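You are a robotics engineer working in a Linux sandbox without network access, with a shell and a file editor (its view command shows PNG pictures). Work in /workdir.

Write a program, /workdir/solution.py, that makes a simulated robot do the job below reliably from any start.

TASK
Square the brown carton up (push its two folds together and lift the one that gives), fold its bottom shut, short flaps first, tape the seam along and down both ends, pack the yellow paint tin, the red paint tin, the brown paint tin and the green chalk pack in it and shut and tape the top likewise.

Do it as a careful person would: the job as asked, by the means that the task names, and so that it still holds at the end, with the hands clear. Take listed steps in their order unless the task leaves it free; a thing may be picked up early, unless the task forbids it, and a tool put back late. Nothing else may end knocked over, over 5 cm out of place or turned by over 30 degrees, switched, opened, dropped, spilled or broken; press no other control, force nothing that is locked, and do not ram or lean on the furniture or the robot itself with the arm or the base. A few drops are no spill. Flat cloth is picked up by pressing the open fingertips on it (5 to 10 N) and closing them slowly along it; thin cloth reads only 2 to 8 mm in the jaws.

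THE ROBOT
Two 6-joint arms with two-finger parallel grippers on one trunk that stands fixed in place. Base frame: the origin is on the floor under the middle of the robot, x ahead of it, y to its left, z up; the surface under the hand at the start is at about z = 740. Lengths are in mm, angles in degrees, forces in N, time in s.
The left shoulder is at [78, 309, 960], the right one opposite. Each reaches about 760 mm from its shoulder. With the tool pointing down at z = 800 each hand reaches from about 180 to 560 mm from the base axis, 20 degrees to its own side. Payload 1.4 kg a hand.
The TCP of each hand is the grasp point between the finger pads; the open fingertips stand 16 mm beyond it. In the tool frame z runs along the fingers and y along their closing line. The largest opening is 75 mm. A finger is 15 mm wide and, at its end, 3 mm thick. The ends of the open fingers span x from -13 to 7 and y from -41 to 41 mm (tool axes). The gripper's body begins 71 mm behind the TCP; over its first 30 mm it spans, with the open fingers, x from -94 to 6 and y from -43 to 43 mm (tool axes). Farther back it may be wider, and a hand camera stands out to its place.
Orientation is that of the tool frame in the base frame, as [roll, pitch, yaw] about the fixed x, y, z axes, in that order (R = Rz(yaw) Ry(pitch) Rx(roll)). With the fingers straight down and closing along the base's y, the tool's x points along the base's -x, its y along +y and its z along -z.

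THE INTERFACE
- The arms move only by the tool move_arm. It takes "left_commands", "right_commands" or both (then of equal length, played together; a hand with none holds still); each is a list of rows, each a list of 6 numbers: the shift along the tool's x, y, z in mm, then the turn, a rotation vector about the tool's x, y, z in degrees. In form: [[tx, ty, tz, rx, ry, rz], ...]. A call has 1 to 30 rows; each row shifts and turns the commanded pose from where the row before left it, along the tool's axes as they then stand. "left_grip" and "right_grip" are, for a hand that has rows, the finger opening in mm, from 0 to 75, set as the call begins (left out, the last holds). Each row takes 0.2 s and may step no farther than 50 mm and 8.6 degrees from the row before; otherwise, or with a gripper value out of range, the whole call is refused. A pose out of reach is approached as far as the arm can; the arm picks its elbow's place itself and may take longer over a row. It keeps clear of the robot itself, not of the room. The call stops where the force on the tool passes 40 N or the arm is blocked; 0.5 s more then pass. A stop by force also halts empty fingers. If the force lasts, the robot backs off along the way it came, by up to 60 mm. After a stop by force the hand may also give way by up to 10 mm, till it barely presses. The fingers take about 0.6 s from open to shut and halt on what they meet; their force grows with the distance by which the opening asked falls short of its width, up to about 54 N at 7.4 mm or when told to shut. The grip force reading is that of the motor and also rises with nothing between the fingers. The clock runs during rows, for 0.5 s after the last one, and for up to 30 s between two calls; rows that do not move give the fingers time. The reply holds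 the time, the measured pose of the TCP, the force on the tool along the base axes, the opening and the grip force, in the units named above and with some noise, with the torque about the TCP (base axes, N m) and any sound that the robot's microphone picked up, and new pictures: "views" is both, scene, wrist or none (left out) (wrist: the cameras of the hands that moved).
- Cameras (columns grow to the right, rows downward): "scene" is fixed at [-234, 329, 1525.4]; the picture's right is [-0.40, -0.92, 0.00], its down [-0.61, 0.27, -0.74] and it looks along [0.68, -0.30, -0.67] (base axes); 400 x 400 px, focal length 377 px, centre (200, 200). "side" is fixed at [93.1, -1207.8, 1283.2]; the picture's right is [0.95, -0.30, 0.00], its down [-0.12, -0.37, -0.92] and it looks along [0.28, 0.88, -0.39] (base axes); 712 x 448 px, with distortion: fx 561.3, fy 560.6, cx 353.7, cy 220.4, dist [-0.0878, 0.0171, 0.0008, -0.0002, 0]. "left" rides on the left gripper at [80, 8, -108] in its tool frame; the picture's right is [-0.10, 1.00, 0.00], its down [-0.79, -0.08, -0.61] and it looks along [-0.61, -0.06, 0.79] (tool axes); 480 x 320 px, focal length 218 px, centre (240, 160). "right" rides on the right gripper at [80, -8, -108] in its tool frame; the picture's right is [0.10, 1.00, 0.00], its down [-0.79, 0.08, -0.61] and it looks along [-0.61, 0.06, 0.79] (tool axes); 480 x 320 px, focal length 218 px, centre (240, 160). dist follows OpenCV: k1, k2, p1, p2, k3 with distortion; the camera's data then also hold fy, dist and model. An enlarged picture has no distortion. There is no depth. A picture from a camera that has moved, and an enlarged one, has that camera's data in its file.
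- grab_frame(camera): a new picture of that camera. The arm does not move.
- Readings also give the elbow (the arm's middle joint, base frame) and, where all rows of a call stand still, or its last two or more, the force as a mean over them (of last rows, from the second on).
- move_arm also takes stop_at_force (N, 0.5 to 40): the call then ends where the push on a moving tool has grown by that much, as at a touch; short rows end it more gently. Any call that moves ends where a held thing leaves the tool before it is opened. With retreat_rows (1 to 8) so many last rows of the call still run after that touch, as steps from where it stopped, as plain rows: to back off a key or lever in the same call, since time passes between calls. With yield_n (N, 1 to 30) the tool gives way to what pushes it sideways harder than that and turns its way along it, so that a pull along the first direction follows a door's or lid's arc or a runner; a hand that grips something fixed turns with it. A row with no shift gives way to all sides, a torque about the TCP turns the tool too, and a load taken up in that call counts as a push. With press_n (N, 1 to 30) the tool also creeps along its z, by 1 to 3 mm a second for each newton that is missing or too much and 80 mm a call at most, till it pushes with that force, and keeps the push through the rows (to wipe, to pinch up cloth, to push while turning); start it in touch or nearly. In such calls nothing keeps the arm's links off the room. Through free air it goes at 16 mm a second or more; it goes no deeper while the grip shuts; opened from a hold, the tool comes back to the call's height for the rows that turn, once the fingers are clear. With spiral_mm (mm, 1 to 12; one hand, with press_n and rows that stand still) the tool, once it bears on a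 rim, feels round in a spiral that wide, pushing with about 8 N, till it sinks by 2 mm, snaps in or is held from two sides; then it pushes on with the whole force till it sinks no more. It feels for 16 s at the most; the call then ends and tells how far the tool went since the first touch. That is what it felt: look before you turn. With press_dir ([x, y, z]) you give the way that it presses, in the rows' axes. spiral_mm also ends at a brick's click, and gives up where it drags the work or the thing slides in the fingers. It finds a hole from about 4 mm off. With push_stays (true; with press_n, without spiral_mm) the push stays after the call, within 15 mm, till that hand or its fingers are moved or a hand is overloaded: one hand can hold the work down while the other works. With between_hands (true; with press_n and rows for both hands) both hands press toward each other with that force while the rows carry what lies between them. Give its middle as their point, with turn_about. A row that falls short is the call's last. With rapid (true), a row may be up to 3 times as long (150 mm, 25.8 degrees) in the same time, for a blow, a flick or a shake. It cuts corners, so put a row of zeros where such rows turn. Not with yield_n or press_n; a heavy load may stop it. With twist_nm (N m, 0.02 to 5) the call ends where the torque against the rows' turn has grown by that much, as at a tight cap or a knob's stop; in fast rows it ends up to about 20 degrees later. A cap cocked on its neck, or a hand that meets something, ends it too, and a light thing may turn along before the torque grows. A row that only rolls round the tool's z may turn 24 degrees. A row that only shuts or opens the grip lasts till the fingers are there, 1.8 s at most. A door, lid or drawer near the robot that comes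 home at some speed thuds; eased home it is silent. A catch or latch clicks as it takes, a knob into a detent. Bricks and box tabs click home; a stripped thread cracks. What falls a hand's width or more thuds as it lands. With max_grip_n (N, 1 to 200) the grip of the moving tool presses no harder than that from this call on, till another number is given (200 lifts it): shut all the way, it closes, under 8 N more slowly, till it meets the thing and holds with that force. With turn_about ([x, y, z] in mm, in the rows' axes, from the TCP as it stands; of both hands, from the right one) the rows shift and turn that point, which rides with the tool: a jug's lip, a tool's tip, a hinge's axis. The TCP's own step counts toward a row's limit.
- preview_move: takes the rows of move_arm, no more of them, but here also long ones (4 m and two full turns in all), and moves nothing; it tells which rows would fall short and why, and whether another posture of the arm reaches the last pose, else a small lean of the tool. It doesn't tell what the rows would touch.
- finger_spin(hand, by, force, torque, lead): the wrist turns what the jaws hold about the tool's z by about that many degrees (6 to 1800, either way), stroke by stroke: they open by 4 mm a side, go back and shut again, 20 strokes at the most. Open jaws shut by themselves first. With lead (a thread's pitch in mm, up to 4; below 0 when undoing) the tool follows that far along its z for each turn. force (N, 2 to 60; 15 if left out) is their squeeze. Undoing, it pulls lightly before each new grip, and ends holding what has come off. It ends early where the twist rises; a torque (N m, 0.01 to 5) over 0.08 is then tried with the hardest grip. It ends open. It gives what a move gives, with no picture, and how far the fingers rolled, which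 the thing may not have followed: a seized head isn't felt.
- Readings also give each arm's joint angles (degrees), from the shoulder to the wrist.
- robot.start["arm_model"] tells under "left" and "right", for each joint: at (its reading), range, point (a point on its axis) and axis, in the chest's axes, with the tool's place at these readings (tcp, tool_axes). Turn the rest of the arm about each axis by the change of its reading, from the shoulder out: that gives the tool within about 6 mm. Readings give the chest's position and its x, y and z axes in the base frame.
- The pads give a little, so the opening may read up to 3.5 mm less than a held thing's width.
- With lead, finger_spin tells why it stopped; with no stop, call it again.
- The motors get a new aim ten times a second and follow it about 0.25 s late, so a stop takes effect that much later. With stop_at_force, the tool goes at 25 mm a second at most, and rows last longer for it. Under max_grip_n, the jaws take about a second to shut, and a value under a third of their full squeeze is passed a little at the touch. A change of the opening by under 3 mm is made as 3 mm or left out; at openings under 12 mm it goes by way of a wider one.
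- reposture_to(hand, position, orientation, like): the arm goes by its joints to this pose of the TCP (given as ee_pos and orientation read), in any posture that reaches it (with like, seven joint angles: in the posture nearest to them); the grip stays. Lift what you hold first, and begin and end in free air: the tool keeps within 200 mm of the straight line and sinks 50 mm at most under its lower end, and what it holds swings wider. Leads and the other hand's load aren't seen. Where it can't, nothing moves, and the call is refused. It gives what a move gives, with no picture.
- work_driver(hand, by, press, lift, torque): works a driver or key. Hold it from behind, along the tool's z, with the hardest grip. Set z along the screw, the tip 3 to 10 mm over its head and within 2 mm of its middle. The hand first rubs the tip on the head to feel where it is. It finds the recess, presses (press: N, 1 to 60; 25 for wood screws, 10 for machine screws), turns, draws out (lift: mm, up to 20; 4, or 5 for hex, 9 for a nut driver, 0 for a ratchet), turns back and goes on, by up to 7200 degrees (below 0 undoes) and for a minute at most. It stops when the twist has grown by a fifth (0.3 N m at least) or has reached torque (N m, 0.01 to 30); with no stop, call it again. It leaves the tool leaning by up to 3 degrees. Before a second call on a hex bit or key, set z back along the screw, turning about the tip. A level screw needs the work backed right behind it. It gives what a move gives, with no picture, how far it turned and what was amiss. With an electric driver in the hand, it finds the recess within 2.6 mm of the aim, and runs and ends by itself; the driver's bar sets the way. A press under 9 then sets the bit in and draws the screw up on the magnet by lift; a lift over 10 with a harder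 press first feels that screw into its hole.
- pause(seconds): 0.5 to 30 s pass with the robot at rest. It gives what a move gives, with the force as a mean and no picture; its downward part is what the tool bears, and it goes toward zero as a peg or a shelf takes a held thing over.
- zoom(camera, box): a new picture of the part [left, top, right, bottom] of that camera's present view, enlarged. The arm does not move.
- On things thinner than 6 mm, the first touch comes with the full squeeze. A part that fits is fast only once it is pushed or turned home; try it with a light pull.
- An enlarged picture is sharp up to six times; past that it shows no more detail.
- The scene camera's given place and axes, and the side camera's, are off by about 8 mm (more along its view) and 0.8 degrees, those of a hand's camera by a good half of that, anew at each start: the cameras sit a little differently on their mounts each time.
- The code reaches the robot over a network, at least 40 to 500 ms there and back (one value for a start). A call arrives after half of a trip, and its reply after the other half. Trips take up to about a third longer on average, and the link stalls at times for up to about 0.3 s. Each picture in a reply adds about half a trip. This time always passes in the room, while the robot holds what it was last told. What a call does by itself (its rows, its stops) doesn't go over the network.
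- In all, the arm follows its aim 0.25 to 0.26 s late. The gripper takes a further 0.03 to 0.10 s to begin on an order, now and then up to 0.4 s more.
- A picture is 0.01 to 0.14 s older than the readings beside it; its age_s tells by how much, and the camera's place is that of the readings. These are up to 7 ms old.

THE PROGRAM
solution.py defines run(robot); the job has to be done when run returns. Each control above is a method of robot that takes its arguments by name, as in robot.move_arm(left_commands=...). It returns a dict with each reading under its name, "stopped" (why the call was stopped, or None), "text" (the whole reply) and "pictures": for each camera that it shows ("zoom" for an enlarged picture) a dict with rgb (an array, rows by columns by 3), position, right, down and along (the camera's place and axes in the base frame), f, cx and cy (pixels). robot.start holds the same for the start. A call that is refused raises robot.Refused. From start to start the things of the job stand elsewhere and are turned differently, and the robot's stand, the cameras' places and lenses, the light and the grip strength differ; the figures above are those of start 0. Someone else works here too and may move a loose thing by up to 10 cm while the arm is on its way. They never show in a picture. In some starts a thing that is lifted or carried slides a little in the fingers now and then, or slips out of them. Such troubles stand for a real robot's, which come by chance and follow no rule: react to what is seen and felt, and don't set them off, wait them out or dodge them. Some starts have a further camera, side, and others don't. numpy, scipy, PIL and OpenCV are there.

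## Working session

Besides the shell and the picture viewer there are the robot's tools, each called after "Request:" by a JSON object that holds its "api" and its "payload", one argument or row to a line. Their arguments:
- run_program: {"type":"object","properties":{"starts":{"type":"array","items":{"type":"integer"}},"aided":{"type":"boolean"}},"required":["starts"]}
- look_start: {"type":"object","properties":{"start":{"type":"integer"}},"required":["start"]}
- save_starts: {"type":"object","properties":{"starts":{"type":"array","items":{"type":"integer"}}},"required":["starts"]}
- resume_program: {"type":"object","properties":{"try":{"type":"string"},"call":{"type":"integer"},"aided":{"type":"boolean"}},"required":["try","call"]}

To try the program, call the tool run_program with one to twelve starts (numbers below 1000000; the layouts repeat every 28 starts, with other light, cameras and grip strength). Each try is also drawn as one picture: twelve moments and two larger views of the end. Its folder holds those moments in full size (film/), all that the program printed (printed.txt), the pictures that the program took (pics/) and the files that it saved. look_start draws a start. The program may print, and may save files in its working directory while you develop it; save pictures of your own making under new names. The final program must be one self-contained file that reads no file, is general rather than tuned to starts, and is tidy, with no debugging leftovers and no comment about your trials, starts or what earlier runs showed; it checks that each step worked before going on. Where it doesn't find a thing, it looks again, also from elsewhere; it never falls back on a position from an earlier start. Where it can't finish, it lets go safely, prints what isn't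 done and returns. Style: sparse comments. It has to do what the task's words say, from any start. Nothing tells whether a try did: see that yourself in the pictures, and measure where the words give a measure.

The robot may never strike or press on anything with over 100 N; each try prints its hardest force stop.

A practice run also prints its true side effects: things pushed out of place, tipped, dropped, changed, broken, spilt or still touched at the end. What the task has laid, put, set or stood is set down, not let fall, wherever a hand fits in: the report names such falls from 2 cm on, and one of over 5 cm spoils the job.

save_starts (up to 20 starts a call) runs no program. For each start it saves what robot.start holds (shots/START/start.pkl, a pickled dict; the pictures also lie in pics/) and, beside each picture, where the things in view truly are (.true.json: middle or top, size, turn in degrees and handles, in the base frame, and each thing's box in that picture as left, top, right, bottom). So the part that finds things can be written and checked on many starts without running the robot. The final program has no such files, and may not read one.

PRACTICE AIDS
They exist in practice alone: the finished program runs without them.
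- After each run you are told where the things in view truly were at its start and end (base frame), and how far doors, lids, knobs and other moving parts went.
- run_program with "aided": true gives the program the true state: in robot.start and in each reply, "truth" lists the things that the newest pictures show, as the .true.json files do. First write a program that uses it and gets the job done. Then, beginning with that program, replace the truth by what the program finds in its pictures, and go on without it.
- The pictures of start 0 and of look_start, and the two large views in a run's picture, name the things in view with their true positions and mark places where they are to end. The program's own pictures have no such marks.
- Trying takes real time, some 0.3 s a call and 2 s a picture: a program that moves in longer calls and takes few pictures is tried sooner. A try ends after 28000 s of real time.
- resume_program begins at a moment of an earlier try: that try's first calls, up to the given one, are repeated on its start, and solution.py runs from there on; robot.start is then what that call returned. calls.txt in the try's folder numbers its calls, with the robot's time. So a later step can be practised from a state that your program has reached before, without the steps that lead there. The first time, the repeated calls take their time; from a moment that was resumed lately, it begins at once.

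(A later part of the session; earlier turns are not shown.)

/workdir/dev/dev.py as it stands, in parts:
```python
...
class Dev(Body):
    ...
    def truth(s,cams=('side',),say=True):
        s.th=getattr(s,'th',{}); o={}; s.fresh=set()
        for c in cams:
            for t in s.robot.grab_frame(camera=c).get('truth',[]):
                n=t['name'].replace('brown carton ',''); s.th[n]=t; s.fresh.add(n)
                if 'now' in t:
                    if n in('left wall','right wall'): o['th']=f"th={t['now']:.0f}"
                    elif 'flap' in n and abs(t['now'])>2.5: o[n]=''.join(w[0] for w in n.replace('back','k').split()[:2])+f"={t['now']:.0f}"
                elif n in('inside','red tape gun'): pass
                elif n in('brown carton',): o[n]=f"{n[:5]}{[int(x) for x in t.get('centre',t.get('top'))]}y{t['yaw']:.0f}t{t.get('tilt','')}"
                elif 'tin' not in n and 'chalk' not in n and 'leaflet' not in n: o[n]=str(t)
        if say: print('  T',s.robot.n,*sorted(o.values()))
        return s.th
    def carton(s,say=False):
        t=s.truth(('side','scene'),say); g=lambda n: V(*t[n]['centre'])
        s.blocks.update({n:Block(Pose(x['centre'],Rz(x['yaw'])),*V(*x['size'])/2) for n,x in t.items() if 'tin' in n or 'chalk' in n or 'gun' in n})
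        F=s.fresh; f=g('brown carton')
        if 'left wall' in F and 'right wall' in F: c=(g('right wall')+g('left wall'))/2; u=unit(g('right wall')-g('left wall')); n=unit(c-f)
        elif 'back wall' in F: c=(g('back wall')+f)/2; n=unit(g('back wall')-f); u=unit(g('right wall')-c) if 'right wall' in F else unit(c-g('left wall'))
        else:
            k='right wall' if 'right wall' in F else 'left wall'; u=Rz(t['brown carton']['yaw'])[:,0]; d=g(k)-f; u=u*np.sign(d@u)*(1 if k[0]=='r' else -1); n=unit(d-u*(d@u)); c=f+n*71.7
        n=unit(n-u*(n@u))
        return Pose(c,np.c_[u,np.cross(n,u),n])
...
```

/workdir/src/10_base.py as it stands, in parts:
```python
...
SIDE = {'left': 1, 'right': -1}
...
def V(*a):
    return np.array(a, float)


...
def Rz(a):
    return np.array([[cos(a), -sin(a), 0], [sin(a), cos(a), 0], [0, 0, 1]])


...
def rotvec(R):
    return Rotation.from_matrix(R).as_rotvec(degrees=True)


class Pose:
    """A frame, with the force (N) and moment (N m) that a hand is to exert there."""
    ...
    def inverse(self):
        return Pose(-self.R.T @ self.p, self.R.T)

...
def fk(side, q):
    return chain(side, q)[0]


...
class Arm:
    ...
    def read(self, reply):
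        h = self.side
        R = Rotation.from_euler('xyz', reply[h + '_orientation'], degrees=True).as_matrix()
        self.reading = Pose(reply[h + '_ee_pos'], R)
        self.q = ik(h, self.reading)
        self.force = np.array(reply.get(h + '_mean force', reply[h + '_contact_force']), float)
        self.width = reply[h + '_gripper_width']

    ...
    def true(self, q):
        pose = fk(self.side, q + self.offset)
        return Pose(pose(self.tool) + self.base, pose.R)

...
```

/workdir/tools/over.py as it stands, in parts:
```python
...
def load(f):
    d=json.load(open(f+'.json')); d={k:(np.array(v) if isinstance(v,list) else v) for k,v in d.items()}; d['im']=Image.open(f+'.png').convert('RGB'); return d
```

View /workdir/scratch/a.png

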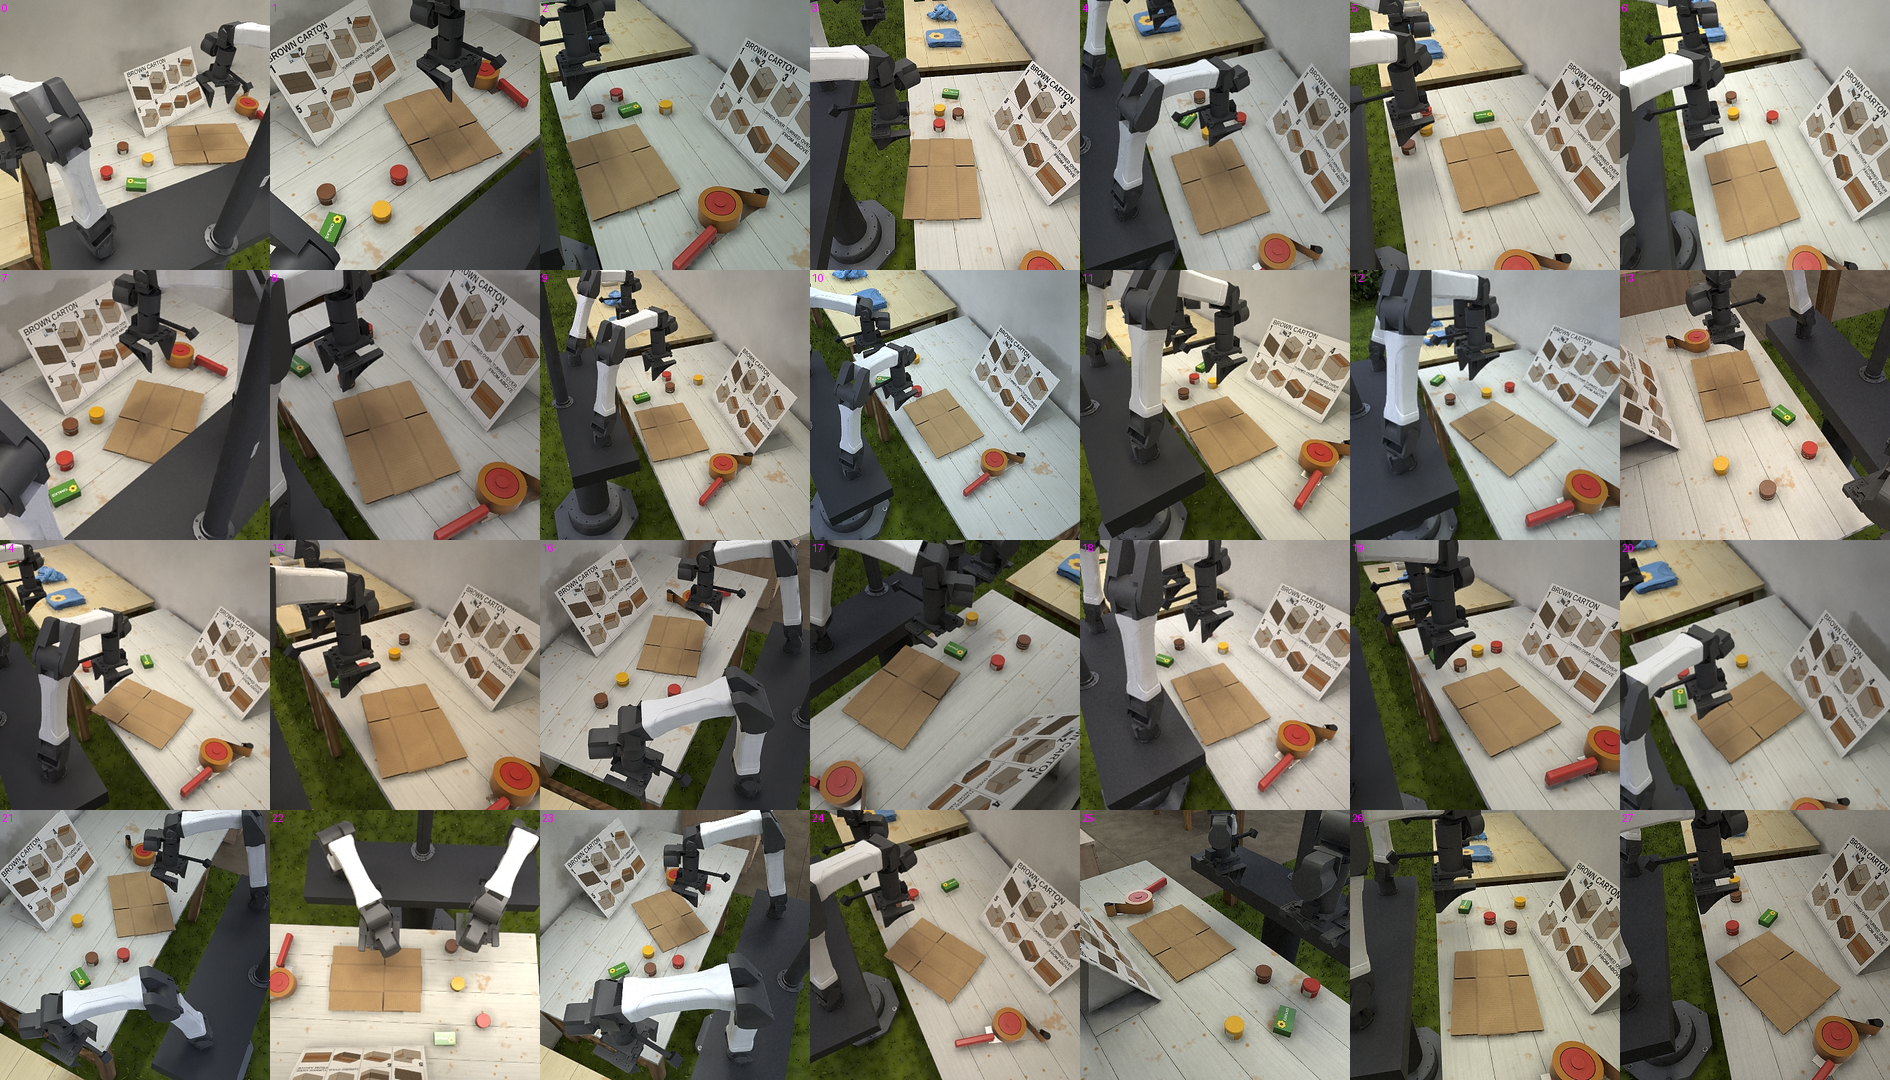

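```bash
cd /workdir; cat tools/calfit2.py; sed -n '/^def run/,$p' runs/007_start6/solution.py; timeout 500 python3 tools/calfit2.py 2>&1 | tail -40 | cut -c1-200
```

```text
exec(open('/workdir/tools/calfit.py').read().split("if __name__")[0])
import os
sets=[]
for run,c,yaw in (('007_start6',(420,-60),-90),('007_start25',(446,-42),-90)):
    log=pickle.load(open(f'runs/{run}/log.pkl','rb'))
    for h in ('right','left'):
        D=[]
        for hh,r in log:
            if hh!=h: continue
            pic=r['pictures'][h]; p=V(*r[h+'_ee_pos']); x,n,e,sd=fit_cam(pic,c,yaw,p)
            if n<90 or e>0.5: continue
            q=ik(h,p,rpy(r[h+'_orientation']))
            D.append((pic,q,p,meas(pic,moved(pic,x,p),c,yaw,2),x,grav(h,q),sd,np.array(r[h+'_contact_force'])))
        sets.append((run,h,c,D))
        print(run,h,[d[0]['f'] for d in D][:3], [ (rpy(r[h+'_orientation']).T@(r['pictures'][h]['position']-r[h+'_ee_pos'])).round(1) for hh,r in log if hh==h][:3])
names=dict(off=(6,3),ct=(3,20),cr=(3,.7),k=(6,.5),b=(6,.5),base=(3,20),brot=(3,3),f=(1,.03),bias=(1,1),size=(2,.01))
for use in (['off','ct','cr','bias','size'],['off','ct','cr','bias','size','f'],['off','ct','cr','bias','size','base'],['off','ct','cr','bias','size','base','k'],['off','ct','cr','bias','size','base','k','b','brot','f']):
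  print(use)
  for run,h,c,D in sets:
    def un(z):
        o={k:np.zeros(n) for k,(n,s) in names.items()}; i=0
        for k in use: n,s=names[k]; o[k]=z[i:i+n]*s; i+=n
        return o
    def f(z):
        o=un(z); out=[]
        for pic,q,p,m,x,g,sd,F in D:
            dq=o['off']+o['k']*g+o['b']*np.tanh(g/.1)
            p0,R0=fk(h,q); p1,R1=fk(h,q+dq); p1=p1+R1@o['ct']+o['base']; R1=R1@rv(o['cr'])
            B=rv(o['brot']); O=V(60,300*SGN[h],900); p1=O+B@(p1-O); R1=B@R1
            cam=moved(pic,np.r_[p1-p0,lg(R1@R0.T)],p); cam['f']=cam['f']*(1+o['f'][0])
            C=V(c[0],c[1]-70,745); P=C+(m[0]-C)*V(1+o['size'][0],1+o['size'][1],1)
            out.append(((project(cam,P)-m[1])*m[2]).sum(1)+o['bias'])
        return np.concatenate(out+[z])
    r=least_squares(f,np.zeros(sum(names[k][0] for k in use)),loss='soft_l1',f_scale=.5); o=un(r.x)
    with np.printoptions(precision=2): print(' ',run[4:],h,np.median(abs(r.fun)).round(3),*[f'{k}{o[k]*(100 if k in ("f","size") else 1)}' for k in use])
def run(robot):
    b=Bot(robot); rng=np.random.default_rng(1)
    T={t['name']:t for t in robot.start['truth']}
    c=T['brown carton inside']; C=V(*c['top'])+Rz(c['yaw'])@V(70,44,0); C[2]=748
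    b.go(right=[(V(250,-480,1000),Rz(-30)@DOWN)],left=[(V(250,480,1000),Rz(30)@DOWN)])
    log=[]
    for h in ('right','left'):
        s=SGN[h]; Q=[]
        while len(Q)<16:
            q=rng.uniform([-10,-20,45,-30,30,-110],[70,70,150,85,150,110]); p,R=fk(h,q)
            cam=p+R@CAMP[h]; d=R.T@(C-cam); ang=np.degrees(np.arctan2(-d[0],d[2]))
            if not(850<p[2]<1060 and 230<p[0]<520 and 12<ang<30 and abs(d[1])<0.3*np.linalg.norm(d) and np.linalg.norm(d)<450 and s*p[1]>-130 and cam[2]>880): continue
            if (p+R@V(-94,0,-71))[2]<860 or (p+R@V(-94,0,-71))[0]>580: continue
            Q.append(q)
        cur=ik(h,*b.cmd[h])
        while Q:
            k=int(np.argmin([np.abs(q-cur).max() for q in Q])); q=Q.pop(k)
            way=[fk(h,cur+(q-cur)*t) for t in np.linspace(0,1,5)[1:]]; cur=q
            r=b.go(**{h:way+[way[-1]]*2},views='wrist',say=False); log.append((h,dict(r)))
            if np.linalg.norm(b.pose(h)[0]-b.cmd[h][0])>12: b.show(h); b.cmd[h]=b.pose(h)
        q=ik(h,V(250,480*s,1000),Rz(30*s)@DOWN)
        b.go(**{h:[fk(h,cur+(q-cur)*t) for t in np.linspace(0,1,5)[1:]]})
    pickle.dump(log,open('log.pkl','wb'))
007_start6 right [217.5, 217.5, 217.5] [array([  80.9,   -7.9, -108.1]), array([  81.2,   -7.6, -108.1]), array([  80.8,   -7. , -108. ])]
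007_start6 left [217.5, 217.5, 217.5] [array([  79.5,    8.1, -108.8]), array([  79.3,    8.2, -108.8]), array([  79.8,    8.3, -108.4])]
007_start25 right [217.5, 217.5, 217.5] [array([  83. ,   -8.9, -106.3]), array([  83.1,   -9.2, -106.2]), array([  82.4,   -9.4, -105.9])]
007_start25 left [217.5, 217.5, 217.5] [array([  80.4,    8. , -107.8]), array([  81.2,    7.8, -108.1]), array([  80.8,    7.5, -108. ])]
['off', 'ct', 'cr', 'bias', 'size']
  start6 right 0.802 off[-1.35 -0.7   0.73  0.47 -0.89  0.98] ct[ 4.13 -0.29  3.33] cr[0.79 0.08 0.05] bias[0.47] size[1.35 1.49]
  start6 left 0.476 off[ 0.01 -0.76  1.12 -1.66  0.15 -1.92] ct[ 8.04  0.73 -4.85] cr[0.12 0.08 0.06] bias[-0.08] size[0.86 1.87]
  start25 right 0.659 off[ 0.02  1.06 -0.56 -1.03 -0.02  2.91] ct[ -2.59  -0.76 -17.29] cr[-0.26 -0.31  0.08] bias[-1.57] size[1.35 1.43]
  start25 left 0.859 off[ 1.32  0.28 -0.37 -2.6   0.97  0.96] ct[-2.29  0.74 -6.23] cr[-0.04 -0.25 -0.05] bias[-0.71] size[0.09 0.39]
['off', 'ct', 'cr', 'bias', 'size', 'f']
  start6 right 0.785 off[-1.31 -0.91  0.84  0.47 -0.85  0.97] ct[1.31 0.08 8.22] cr[ 0.78 -0.15  0.04] bias[1.4] size[0.41 0.95] f[-2.02]
  start6 left 0.471 off[ 0.03 -0.73  1.01 -1.55  0.16 -1.93] ct[ 6.6   0.27 -0.78] cr[ 0.1  -0.22  0.07] bias[0.5] size[-0.02  1.03] f[-1.26]
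  start25 right 0.65 off[ 0.01  0.97 -0.55 -0.98 -0.01  2.91] ct[ -4.63  -0.54 -13.73] cr[-0.28 -0.44  0.08] bias[-0.98] size[0.48 0.82] f[-1.17]
  start25 left 0.822 off[ 1.31  0.3  -0.37 -2.62  0.96  0.97] ct[-0.84  0.92 -9.35] cr[-0.05 -0.04 -0.05] bias[-1.34] size[0.91 1.06] f[1.12]
['off', 'ct', 'cr', 'bias', 'size', 'base']
  start6 right 0.448 off[-0.34  0.21  0.34  1.38 -0.88  1.85] ct[ 4.09 -1.61 -1.62] cr[ 0.45 -0.05  0.07] bias[-1.07] size[1.87 2.12] base[12.29 -2.78 -2.29]
  start6 left 0.435 off[-0.4  -0.81  1.12 -1.98  0.08 -2.24] ct[ 8.03  1.28 -2.88] cr[0.21 0.11 0.07] bias[0.38] size[0.75 1.99] base[-5.69  1.11  0.51]
  start25 right 0.427 off[ 0.02  0.63  0.5  -2.47 -0.06  3.02] ct[ -2.66   0.68 -14.54] cr[ 0.1  -0.23  0.07] bias[-0.32] size[0.75 1.17] base[-5.09 -2.23  6.06]
  start25 left 0.446 off[ 0.4   0.03  0.06 -4.06  0.81  0.44] ct[-3.05 -0.98 -2.37] cr[-0.45  0.16 -0.02] bias[0.4] size[0.98 1.56] base[-15.24   5.05   4.51]
['off', 'ct', 'cr', 'bias', 'size', 'base', 'k']
  start6 right 0.424 off[-0.39 -1.06  0.18  1.2  -0.83  1.77] ct[ 1.95 -1.5   0.36] cr[0.41 0.1  0.06] bias[-0.75] size[0.79 1.08] base[13.36 -1.3  -3.13] k[ 0.    0.09  0.18  0.36  0.34 -6.45]
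  start6 left 0.363 off[-0.24 -2.24  1.28 -1.84  0.24 -2.13] ct[ 6.52  1.19 -2.02] cr[0.2  0.07 0.07] bias[0.61] size[-0.84  0.26] base[-1.65 -3.2  -3.54] k[-0.    0.09  0.09  0.21 -0.04 -0.08]
  start25 right 0.37 off[-0.06 -0.03  0.58 -2.44 -0.03  2.94] ct[ -3.23   0.31 -12.39] cr[ 0.   -0.22  0.07] bias[-0.43] size[0.48 0.96] base[-4.58 -1.04  6.63] k[ 0.    0.05  0.03  0.38  0.56 -0.2 ]
  start25 left 0.401 off[ 0.42 -1.12  0.24 -4.05  0.86  0.42] ct[-3.93 -1.06 -1.52] cr[-0.46  0.14 -0.02] bias[0.6] size[-0.1   0.44] base[-12.68   1.86   2.17] k[ 0.    0.06  0.09  0.16  0.32 -4.7 ]
['off', 'ct', 'cr', 'bias', 'size', 'base', 'k', 'b', 'brot', 'f']
  start6 right 0.327 off[-0.17 -0.09  0.14  1.37 -0.94  1.95] ct[ 1.03 -1.5   4.78] cr[ 0.3  -0.38  0.07] bias[0.74] size[-1.09 -0.5 ] base[11.55 -1.15 -4.58] k[-0.    0.06  0.11 -0.03  0.16  0.02] b[
  start6 left 0.328 off[-0.06  0.25  0.54 -1.85  0.31 -2.02] ct[4.57 0.35 4.79] cr[ 0.17 -0.38  0.07] bias[1.73] size[-2.37 -1.13] base[-3.85 -1.69 -5.19] k[0.   0.05 0.06 0.27 1.24 0.01] b[-0.    0.0
  start25 right 0.343 off[-0.08  0.4   0.34 -2.22 -0.06  2.9 ] ct[-4.74 -0.36 -8.28] cr[-0.2  -0.53  0.07] bias[0.72] size[-0.8  -0.15] base[-6.93  0.35  5.07] k[0.   0.04 0.   0.27 0.27 0.01] b[0.   
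  start25 left 0.365 off[ 0.25 -0.07  0.08 -4.21  0.87  0.47] ct[-6.43 -1.49  3.42] cr[-0.5  -0.1  -0.02] bias[1.52] size[-0.95 -0.02] base[-14.51   4.22   1.53] k[ 0.    0.03  0.05  0.03  0.02 -0.03]
```

```bash
cd /workdir; cat tools/calfit.py | head -30; cat > scratch/t.py <<'E'
exec(open('src/10_base.py').read()); import pickle
np.set_printoptions(precision=2,suppress=True,linewidth=200)
log=pickle.load(open('runs/007_start6/log.pkl','rb'))
M0=None
for h,r in log[:10]:
    pic=r['pictures'][h]; a=Arm(h,r); C=Pose(pic['position'],np.c_[pic['right'],pic['down'],pic['along']]); M=a.reading.inverse()@C
    M0=M0 or M
    J=np.delete(r[h+'_joint angles'],2)
    print(M.p,rotvec(M0.R.T@M.R),a.q-J,fk(h,J).p-a.reading.p,pic.get('age_s'))
print(r[h+'_ee_pos'],r[h+'_orientation'],{k:v for k,v in pic.items() if k!='rgb'})
E
python3 scratch/t.py
```

```text
exec(open('/workdir/tools/ut.py').read())
def meas(pic,cam,c,yaw,rng):
    P,N=flat_edges(); P=P@Rz(yaw).T+V(c[0],c[1],0); N=N@Rz(yaw).T
    B,L=brown(pic['rgb']); u=project(cam,P); n=project(cam,P+N)-u
    T=np.cross(N,[0,0,1]); t=project(cam,P+T)-u; t/=np.linalg.norm(t,axis=1)[:,None]; n=n-t*(n*t).sum(1)[:,None]; n/=np.linalg.norm(n,axis=1)[:,None]
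    s=np.arange(-rng,rng+.01,.1); U=u[:,None]+s[None,:,None]*n[:,None]
    g=lambda I,o: map_coordinates(I,[(U+o*n[:,None])[...,1]-.5,(U+o*n[:,None])[...,0]-.5],order=1,cval=np.nan)
    sc=np.nan_to_num((g(B,-1)-g(B,1))*(g(L,3)>80)*(g(L,-3)>80)*(g(B,-3)>0.12),nan=-1)
    k=sc.argmax(1); ok=(sc.max(1)>0.05)&((P-cam['position'])@cam['along']>30)&(k>0)&(k<len(s)-1)
    return P[ok],U[np.arange(len(k)),k][ok],n[ok]
def jac(h,q):
    p,R,L=fk(h,q,True); J=[]
    for j in range(6):
        d=np.zeros(6); d[j]=0.01; p2,R2=fk(h,q+d); J.append(np.r_[(p2-p)/np.radians(.01),lg(R2@R.T)/.01])
    return np.array(J)
def grav(h,q):
    def U(q):
        p,R,L=fk(h,q,True)
        return 9.81e-3*(1.5*(L[0][2]+L[1][2])/2+1.0*(L[1][2]+L[2][2])/2+0.45*L[3][2]+0.9*(p+R@V(-40,0,-110))[2])
    return np.array([-(U(q+0.01*e)-U(q))/np.radians(.01) for e in np.eye(6)])
if __name__=='__main__':
  for run,c,yaw in (('007_start6',(420,-60),-90),('007_start25',(446,-42),-90)):
    log=pickle.load(open(f'runs/{run}/log.pkl','rb'))
    for h in ('right','left'):
        D=[]
        for hh,r in log:
            if hh!=h: continue
            pic=r['pictures'][h]; p=V(*r[h+'_ee_pos']); x,n,e,sd=fit_cam(pic,c,yaw,p)
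            if n<90 or e>0.5: continue
            q=ik(h,p,rpy(r[h+'_orientation']))
[  80.93   -7.93 -108.13] [ 0.  0. -0.] [ 0.   -0.04  0.05 -0.01 -0.03  0.03] [ 0.17 -0.08 -0.11] 0.035
[  81.24   -7.59 -108.12] [0.06 0.   0.07] [ 0.06  0.06 -0.02 -0.    0.06 -0.04] [ 0.01 -0.21  0.37] 0.033
[  80.76   -7.02 -108.05] [0.07 0.03 0.07] [-0.02 -0.06  0.05 -0.08 -0.    0.03] [-0.23  0.02 -0.19] 0.041
[  80.48   -7.27 -108.54] [0.07 0.03 0.04] [ 0.02 -0.02  0.03 -0.05  0.04  0.03] [-0.09 -0.09  0.  ] 0.039
[  80.6    -6.51 -108.29] [-0.02 -0.02  0.02] [-0.1   0.04 -0.06 -0.02 -0.08 -0.07] [-0.49 -0.01 -0.19] 0.03
[  80.83   -7.86 -108.56] [ 0.07  0.02 -0.01] [-0.04  0.03 -0.02 -0.05 -0.04 -0.  ] [-0.27  0.07 -0.07] 0.048
[  80.79   -8.46 -107.98] [ 0.03 -0.02  0.03] [-0.    0.02 -0.02 -0.01 -0.04 -0.09] [-0.07 -0.02 -0.06] 0.022
[  80.91   -8.87 -108.02] [-0.03  0.01  0.02] [-0.06  0.1  -0.02  0.09 -0.03 -0.05] [0.06 0.21 0.3 ] 0.024
[  79.84   -8.96 -107.78] [ 0.07  0.02 -0.02] [ 0.05 -0.01  0.02 -0.06  0.04  0.13] [-0.16 -0.22  0.11] 0.021
[  80.85   -8.52 -108.15] [ 0.01 -0.05 -0.02] [-0.06 -0.   -0.03 -0.02  0.01 -0.06] [-0.39  0.3  -0.19] 0.019
[403.8, -82.3, 956.7] [170.1, 8.0, 116.5] {'position': array([ 337.4,   -9.6, 1049.5]), 'right': array([0.82, 0.54, 0.15]), 'down': array([ 0.28, -0.63,  0.72]), 'along': array([ 0.49, -0.55, -0.68]), 'f': 217.5, 'cx': 240.0, 'cy': 160.0, 'age_s': 0.019}
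```

```bash
cd /workdir; cat > scratch/t.py <<'E'
exec(open('src/10_base.py').read()); import pickle,json
np.set_printoptions(precision=2,suppress=True,linewidth=200)
from PIL import Image
print(json.load(open('shots/6/pics/000_right.true.json')))
W=Image.new('RGB',(6*320,6*213))
for k,i in enumerate([0,1,2,3,8,10,12,13,16,17,20,21,22,24,25,26,27,30]):
    s=pickle.load(open(f'shots/{i}/start.pkl','rb'))
    for j,h in enumerate(('left','right')):
        W.paste(Image.fromarray(s['pictures'][h]['rgb']).rotate(180).resize((320,213),Image.LANCZOS),((k%3*2+j)*320,k//3*213))
W.save('scratch/a.png')
E
python3 scratch/t.py | cut -c1-900
```

```text
{'time_s': 0.0, 'things': [{'name': 'brown carton', 'centre': [420.0, -60.0, 742.0], 'size': [200.0, 101.0, 4.0], 'yaw': -90.0, 'tilt': 0, 'foot_top_z': [740.0, 743.0]}, {'name': 'yellow paint tin', 'centre': [457.0, 199.0, 759.0], 'size': [50.0, 50.0, 38.0], 'yaw': 2.0, 'tilt': 0, 'foot_top_z': [740.0, 778.0], 'box': [351, 169, 389, 202]}, {'name': 'brown carton inside', 'top': [375.0, -60.0, 813.0], 'size': [188.0, 128.0], 'yaw': -90.0}, {'name': 'red paint tin', 'centre': [604.0, 130.0, 759.0], 'size': [50.0, 50.0, 38.0], 'yaw': -175.0, 'tilt': 0, 'foot_top_z': [740.0, 778.0]}, {'name': 'brown paint tin', 'centre': [474.0, 302.0, 759.0], 'size': [50.0, 50.0, 38.0], 'yaw': -159.0, 'tilt': 0, 'foot_top_z': [740.0, 778.0], 'box': [399, 179, 441, 211]}, {'name': 'green chalk pack', 'centre': [342.0, 296.0, 753.0], 'size': [75.0, 45.0, 26.0], 'yaw': -70.0, 'tilt': 0, 'foot_top_z': [740.0, 
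```

View /workdir/scratch/a.png

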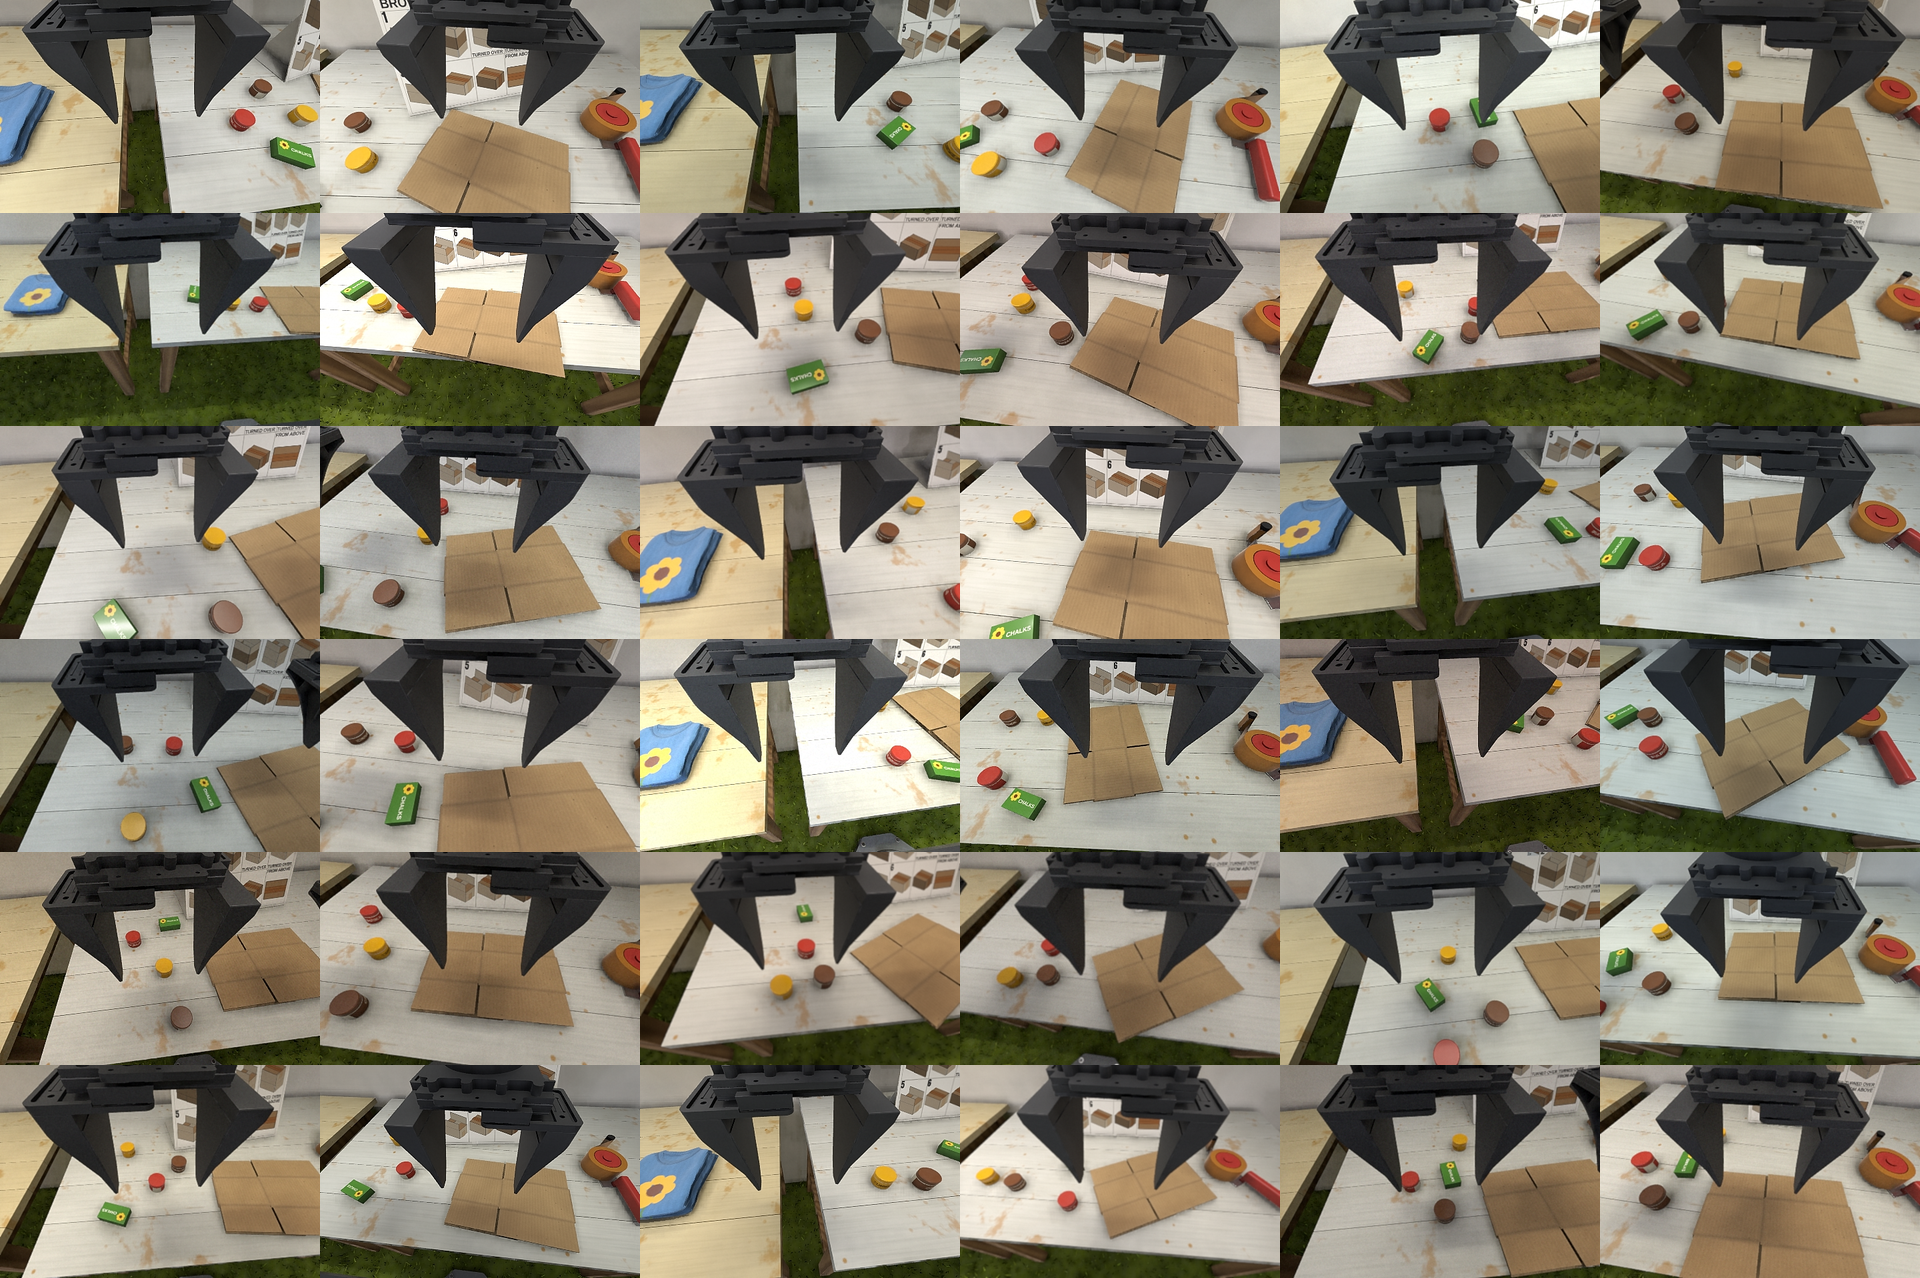

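```bash
cd /workdir; cat > scratch/t.py <<'E'
exec(open('src/10_base.py').read()); import pickle,json
np.set_printoptions(precision=2,suppress=True,linewidth=200)
from PIL import Image,ImageDraw
def proj(p,P):
    d=P-p['position']; z=d@p['along']; return np.stack([p['cx']+p['f']*(d@p['right'])/z,p['cy']+p['f']*(d@p['down'])/z],-1)
S={}; mounts=[]
for i in range(32):
    s=pickle.load(open(f'shots/{i}/start.pkl','rb')); T={}
    for c in ('scene','left','right','side'):
        try: T.update({t['name']:t for t in json.load(open(f'shots/{i}/pics/000_{c}.true.json'))['things']})
        except Exception as e: print(i,c,e)
    for c in ('scene','left','right'):
        p=s['pictures'][c]; rgb=cv2.GaussianBlur(p['rgb'].astype(np.float32),(0,0),1); H,W=rgb.shape[:2]
        if c!='scene':
            a=Arm(c,s); M=a.reading.inverse()@Pose(p['position'],np.c_[p['right'],p['down'],p['along']]); mounts.append((*M.p*(1,SIDE[c],1),p['f'],*M.R[:,2]*(1,SIDE[c],1),W,H))
        X,Y=np.meshgrid(np.arange(340,600,8.),np.arange(-450,350,8.)); u=proj(p,np.c_[X.ravel(),Y.ravel(),np.full(X.size,740)]).astype(int)
        u=u[(u[:,0]>=0)&(u[:,0]<W)&(u[:,1]>=0)&(u[:,1]<H)]; px=rgb[u[:,1],u[:,0]]+3
        px=px[px[:,2]>0.75*np.percentile(px[:,2],90)]; white=np.median(px,0)
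        L=np.log((rgb+3)/white); A=np.dstack([L[...,0]-L[...,1],L[...,1]-L[...,2],L.mean(-1)])
        S.setdefault('white',[]).append(np.r_[np.log(white[0]/white[1]),np.log(white[1]/white[2]),white[1]/100])
        for n,t in T.items():
            if 'centre' not in t or not('tin' in n or 'chalk' in n or 'back wall' in n or 'left wall' in n or 'gun' in n): continue
            P=V(*t['centre']); P[2]=t['foot_top_z'][1]; pts=[(n,P)]
            if 'gun' in n: R=Rz(t['yaw']); hub=P+R@V(36,8.5,0); pts=[('hub',hub+R@V(25,0,-4)),('roll',hub+R@V(0,52,-4)),('handle',hub+R@V(-130,-23,-15))]
            for n,P in pts:
                u=proj(p,P).astype(int)
                if 5<u[0]<W-5 and 5<u[1]<H-5 and (P-p['position'])@p['along']>0:
                    w=A[u[1]-2:u[1]+3,u[0]-2:u[0]+3].reshape(-1,3)
                    if w.std(0).max()<0.08 and np.hypot(*w.mean(0)[:2])>0.12: S.setdefault(n.replace('left wall','').replace('back wall',''),[]).append(w.mean(0))
m=np.array(mounts); print(m.min(0),m.max(0),sep='\n')
im=Image.new('RGB',(900,800),'white'); d=ImageDraw.Draw(im)
col={'white':'gray','brown carton ':'tan','yellow paint tin':'gold','red paint tin':'red','brown paint tin':'black','green chalk pack':'green','hub':'magenta','roll':'orange','handle':'purple'}
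for n,v in S.items():
    v=np.array(v); print(n,len(v),*np.percentile(v,[0,5,50,95,100],axis=0).T)
    for a,b,l in v: x,y=300+a*350,700-b*350; d.ellipse([x-2,y-2,x+2,y+2],fill=col[n])
for k in np.arange(-1,2,.5): d.line([300+k*350,0,300+k*350,800],fill='lightblue'); d.line([0,700-k*350,900,700-k*350],fill='lightblue')
im.save('scratch/a.png')
E
python3 scratch/t.py
```

```text
Traceback (most recent call last):
  File "/workdir/scratch/t.py", line 23, in <module>
    P=V(*t['centre']); P[2]=t['foot_top_z'][1]; pts=[(n,P)]
                            ~^^^^^^^^^^^^^^
KeyError: 'foot_top_z'
```

View /workdir/scratch/a.png

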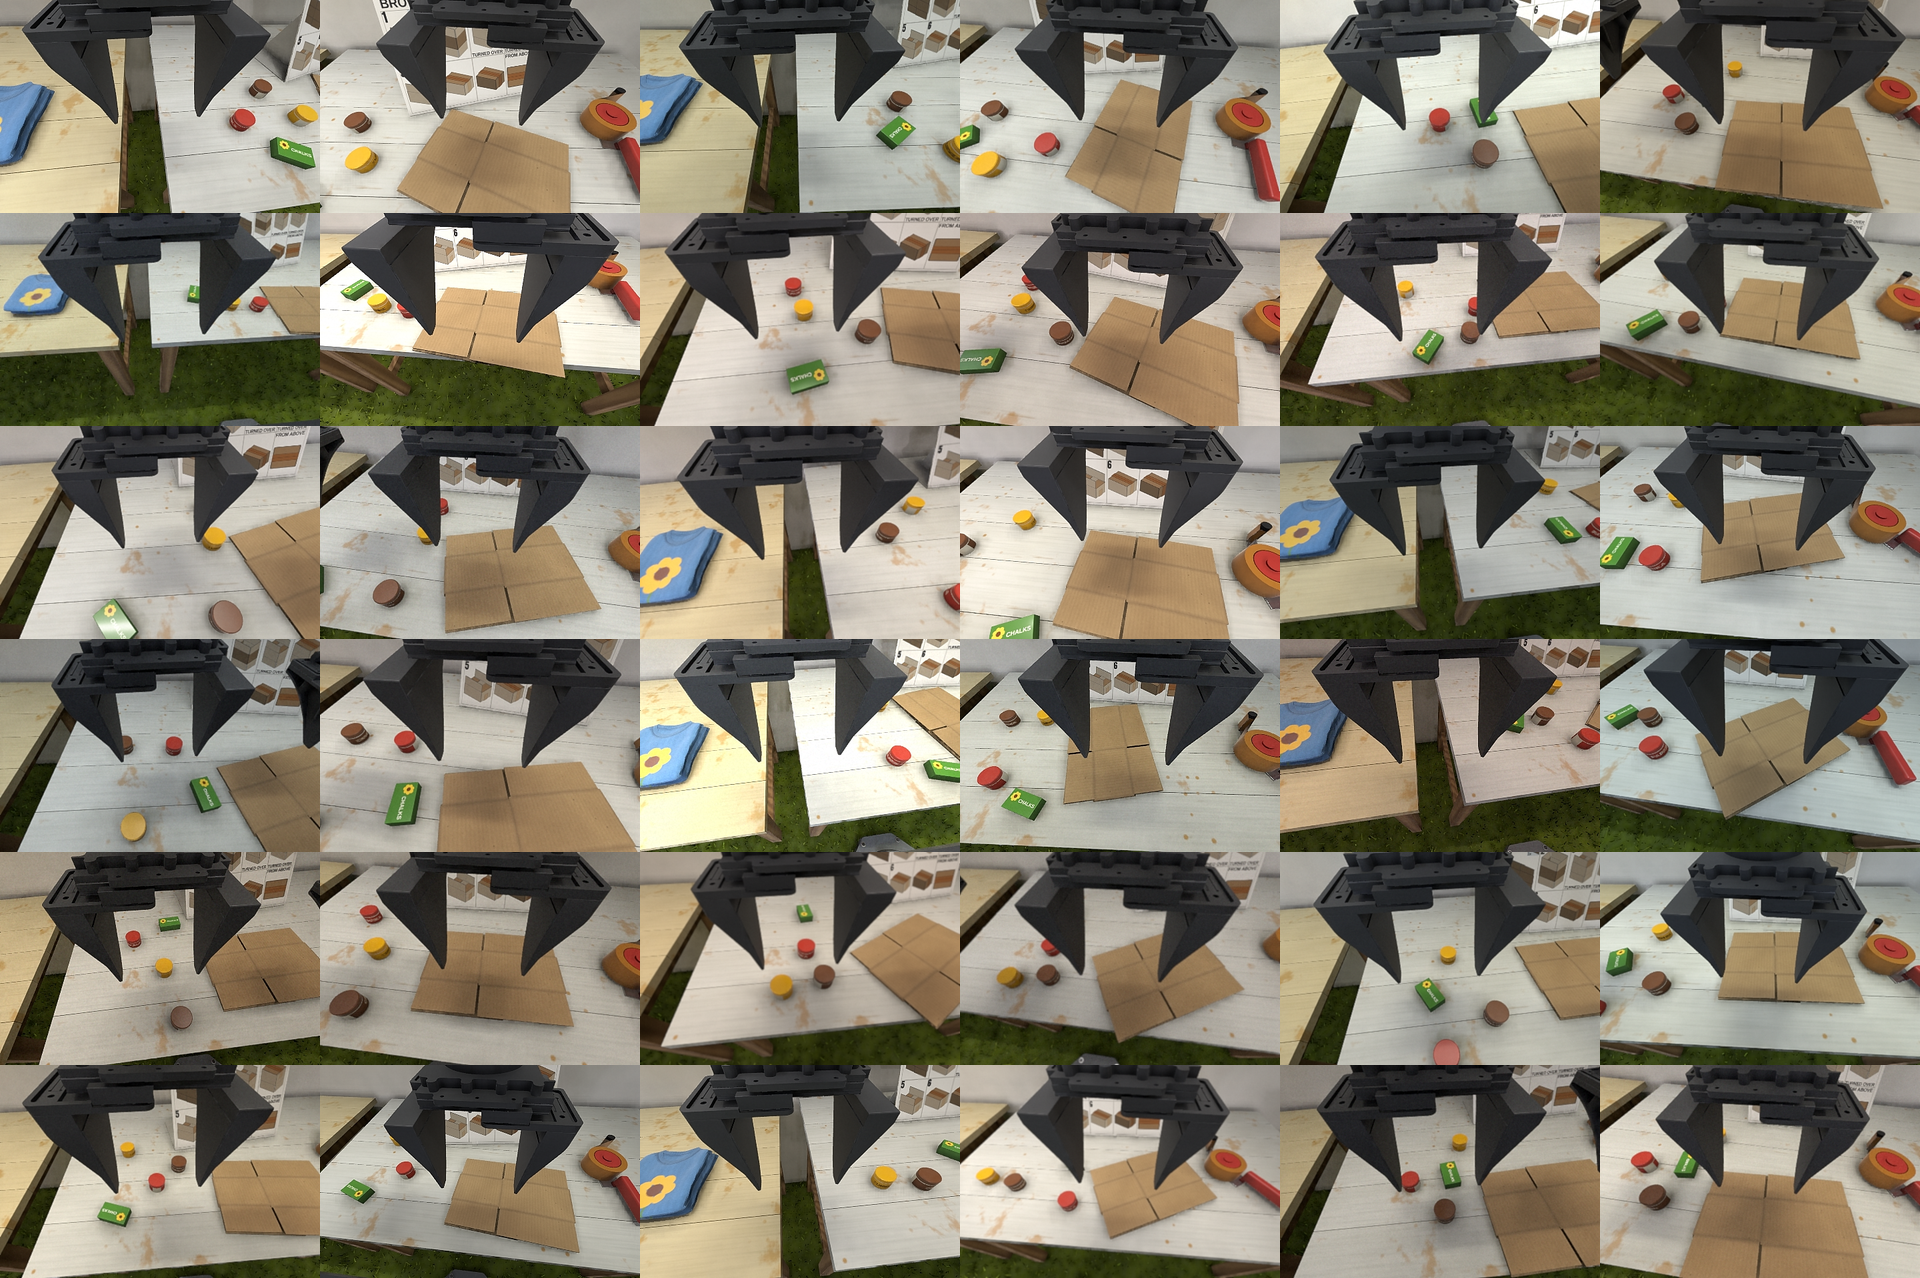

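```bash
cd /workdir; rm scratch/a.png; sed -i "s/P\[2\]=t\['foot_top_z'\]\[1\]/P[2]=t.get('foot_top_z',P[[2,2]])[1]/" scratch/t.py; python3 scratch/t.py
```

```text
[  76.84    6.63 -108.59  217.5    -0.61   -0.06    0.79  480.    320.  ]
[  82.41    9.11 -104.37  217.5    -0.61   -0.06    0.79  480.    320.  ]
white 96 [-0.06 -0.03  0.02  0.05  0.08] [0.01 0.03 0.07 0.1  0.13] [1.58 1.75 1.98 2.31 2.56]
brown paint tin 50 [-0.09  0.22  0.35  0.4   0.41] [-0.16  0.07  0.22  0.31  0.32] [-1.56 -1.07 -0.82 -0.63 -0.41]
brown carton  153 [-0.07  0.17  0.18  0.2   0.21] [-0.17  0.25  0.27  0.29  0.31] [-1.43 -0.66 -0.44 -0.35 -0.32]
yellow paint tin 29 [-0.06 -0.05  0.25  0.27  0.27] [-0.17 -0.14  1.08  1.48  1.74] [-1.54 -1.42 -0.51 -0.24 -0.15]
red paint tin 39 [-0.06  0.39  0.91  1.01  1.02] [-0.13 -0.01  0.11  0.17  0.18] [-1.47 -0.89 -0.71 -0.59 -0.24]
green chalk pack 13 [-0.52 -0.5  -0.46 -0.08 -0.04] [-0.14  0.    0.75  0.87  0.91] [-1.5  -1.41 -0.72 -0.3   0.06]
hub 1 [-0.05 -0.05 -0.05 -0.05 -0.05] [-0.14 -0.14 -0.14 -0.14 -0.14] [-1.46 -1.46 -1.46 -1.46 -1.46]
roll 2 [-0.05  0.    0.49  0.97  1.03] [-0.14 -0.13 -0.02  0.08  0.1 ] [-1.49 -1.47 -1.22 -0.97 -0.94]
handle 1 [0.94 0.94 0.94 0.94 0.94] [0.05 0.05 0.05 0.05 0.05] [-1.03 -1.03 -1.03 -1.03 -1.03]
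folded painting shirt 1 [-0.32 -0.32 -0.32 -0.32 -0.32] [-0.3 -0.3 -0.3 -0.3 -0.3] [-0.28 -0.28 -0.28 -0.28 -0.28]Traceback (most recent call last):
  File "/workdir/scratch/t.py", line 35, in <module>
    for a,b,l in v: x,y=300+a*350,700-b*350; d.ellipse([x-2,y-2,x+2,y+2],fill=col[n])
                                                                              ~~~^^^
KeyError: 'folded painting shirt'
```

View /workdir/scratch/a.png

```text
The path /workdir/scratch/a.png does not exist. Please provide a valid path.
```

```bash
cd /workdir; cat > scratch/t.py <<'E'
exec(open('src/10_base.py').read()); import pickle,json
from PIL import Image
out=[]
def feats(rgb):
    rgb=rgb.astype(np.float32); px=rgb.reshape(-1,3); px=px[px[:,2]>0.8*np.percentile(px[:,2],95)]; w=np.median(px,0)
    L=np.log((cv2.GaussianBlur(rgb,(0,0),.6)+3)/(w+3)); a,b=L[...,0]-L[...,1],L[...,1]-L[...,2]
    s=(a*.18+b*.27)/.105; Y=(rgb[...,0]/w[0]-rgb[...,2]/w[2])/.3
    return [np.clip(rgb,0,255).astype(np.uint8)]+[np.dstack([np.clip(x*170+40,0,255).astype(np.uint8)]*3) for x in (s,Y)]
log=pickle.load(open('runs/007_start25/log.pkl','rb'))
ims=[log[1][1]['pictures']['right']['rgb'],log[20][1]['pictures']['left']['rgb'],np.array(Image.open('runs/085_start6/pics/1252_left.png').convert('RGB'))]
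Image.fromarray(np.vstack([np.hstack(feats(i[:200])) for i in ims])).resize((1800,750),Image.BICUBIC).save('scratch/a.png')
E
python3 scratch/t.py
```

```text
(no output)
```

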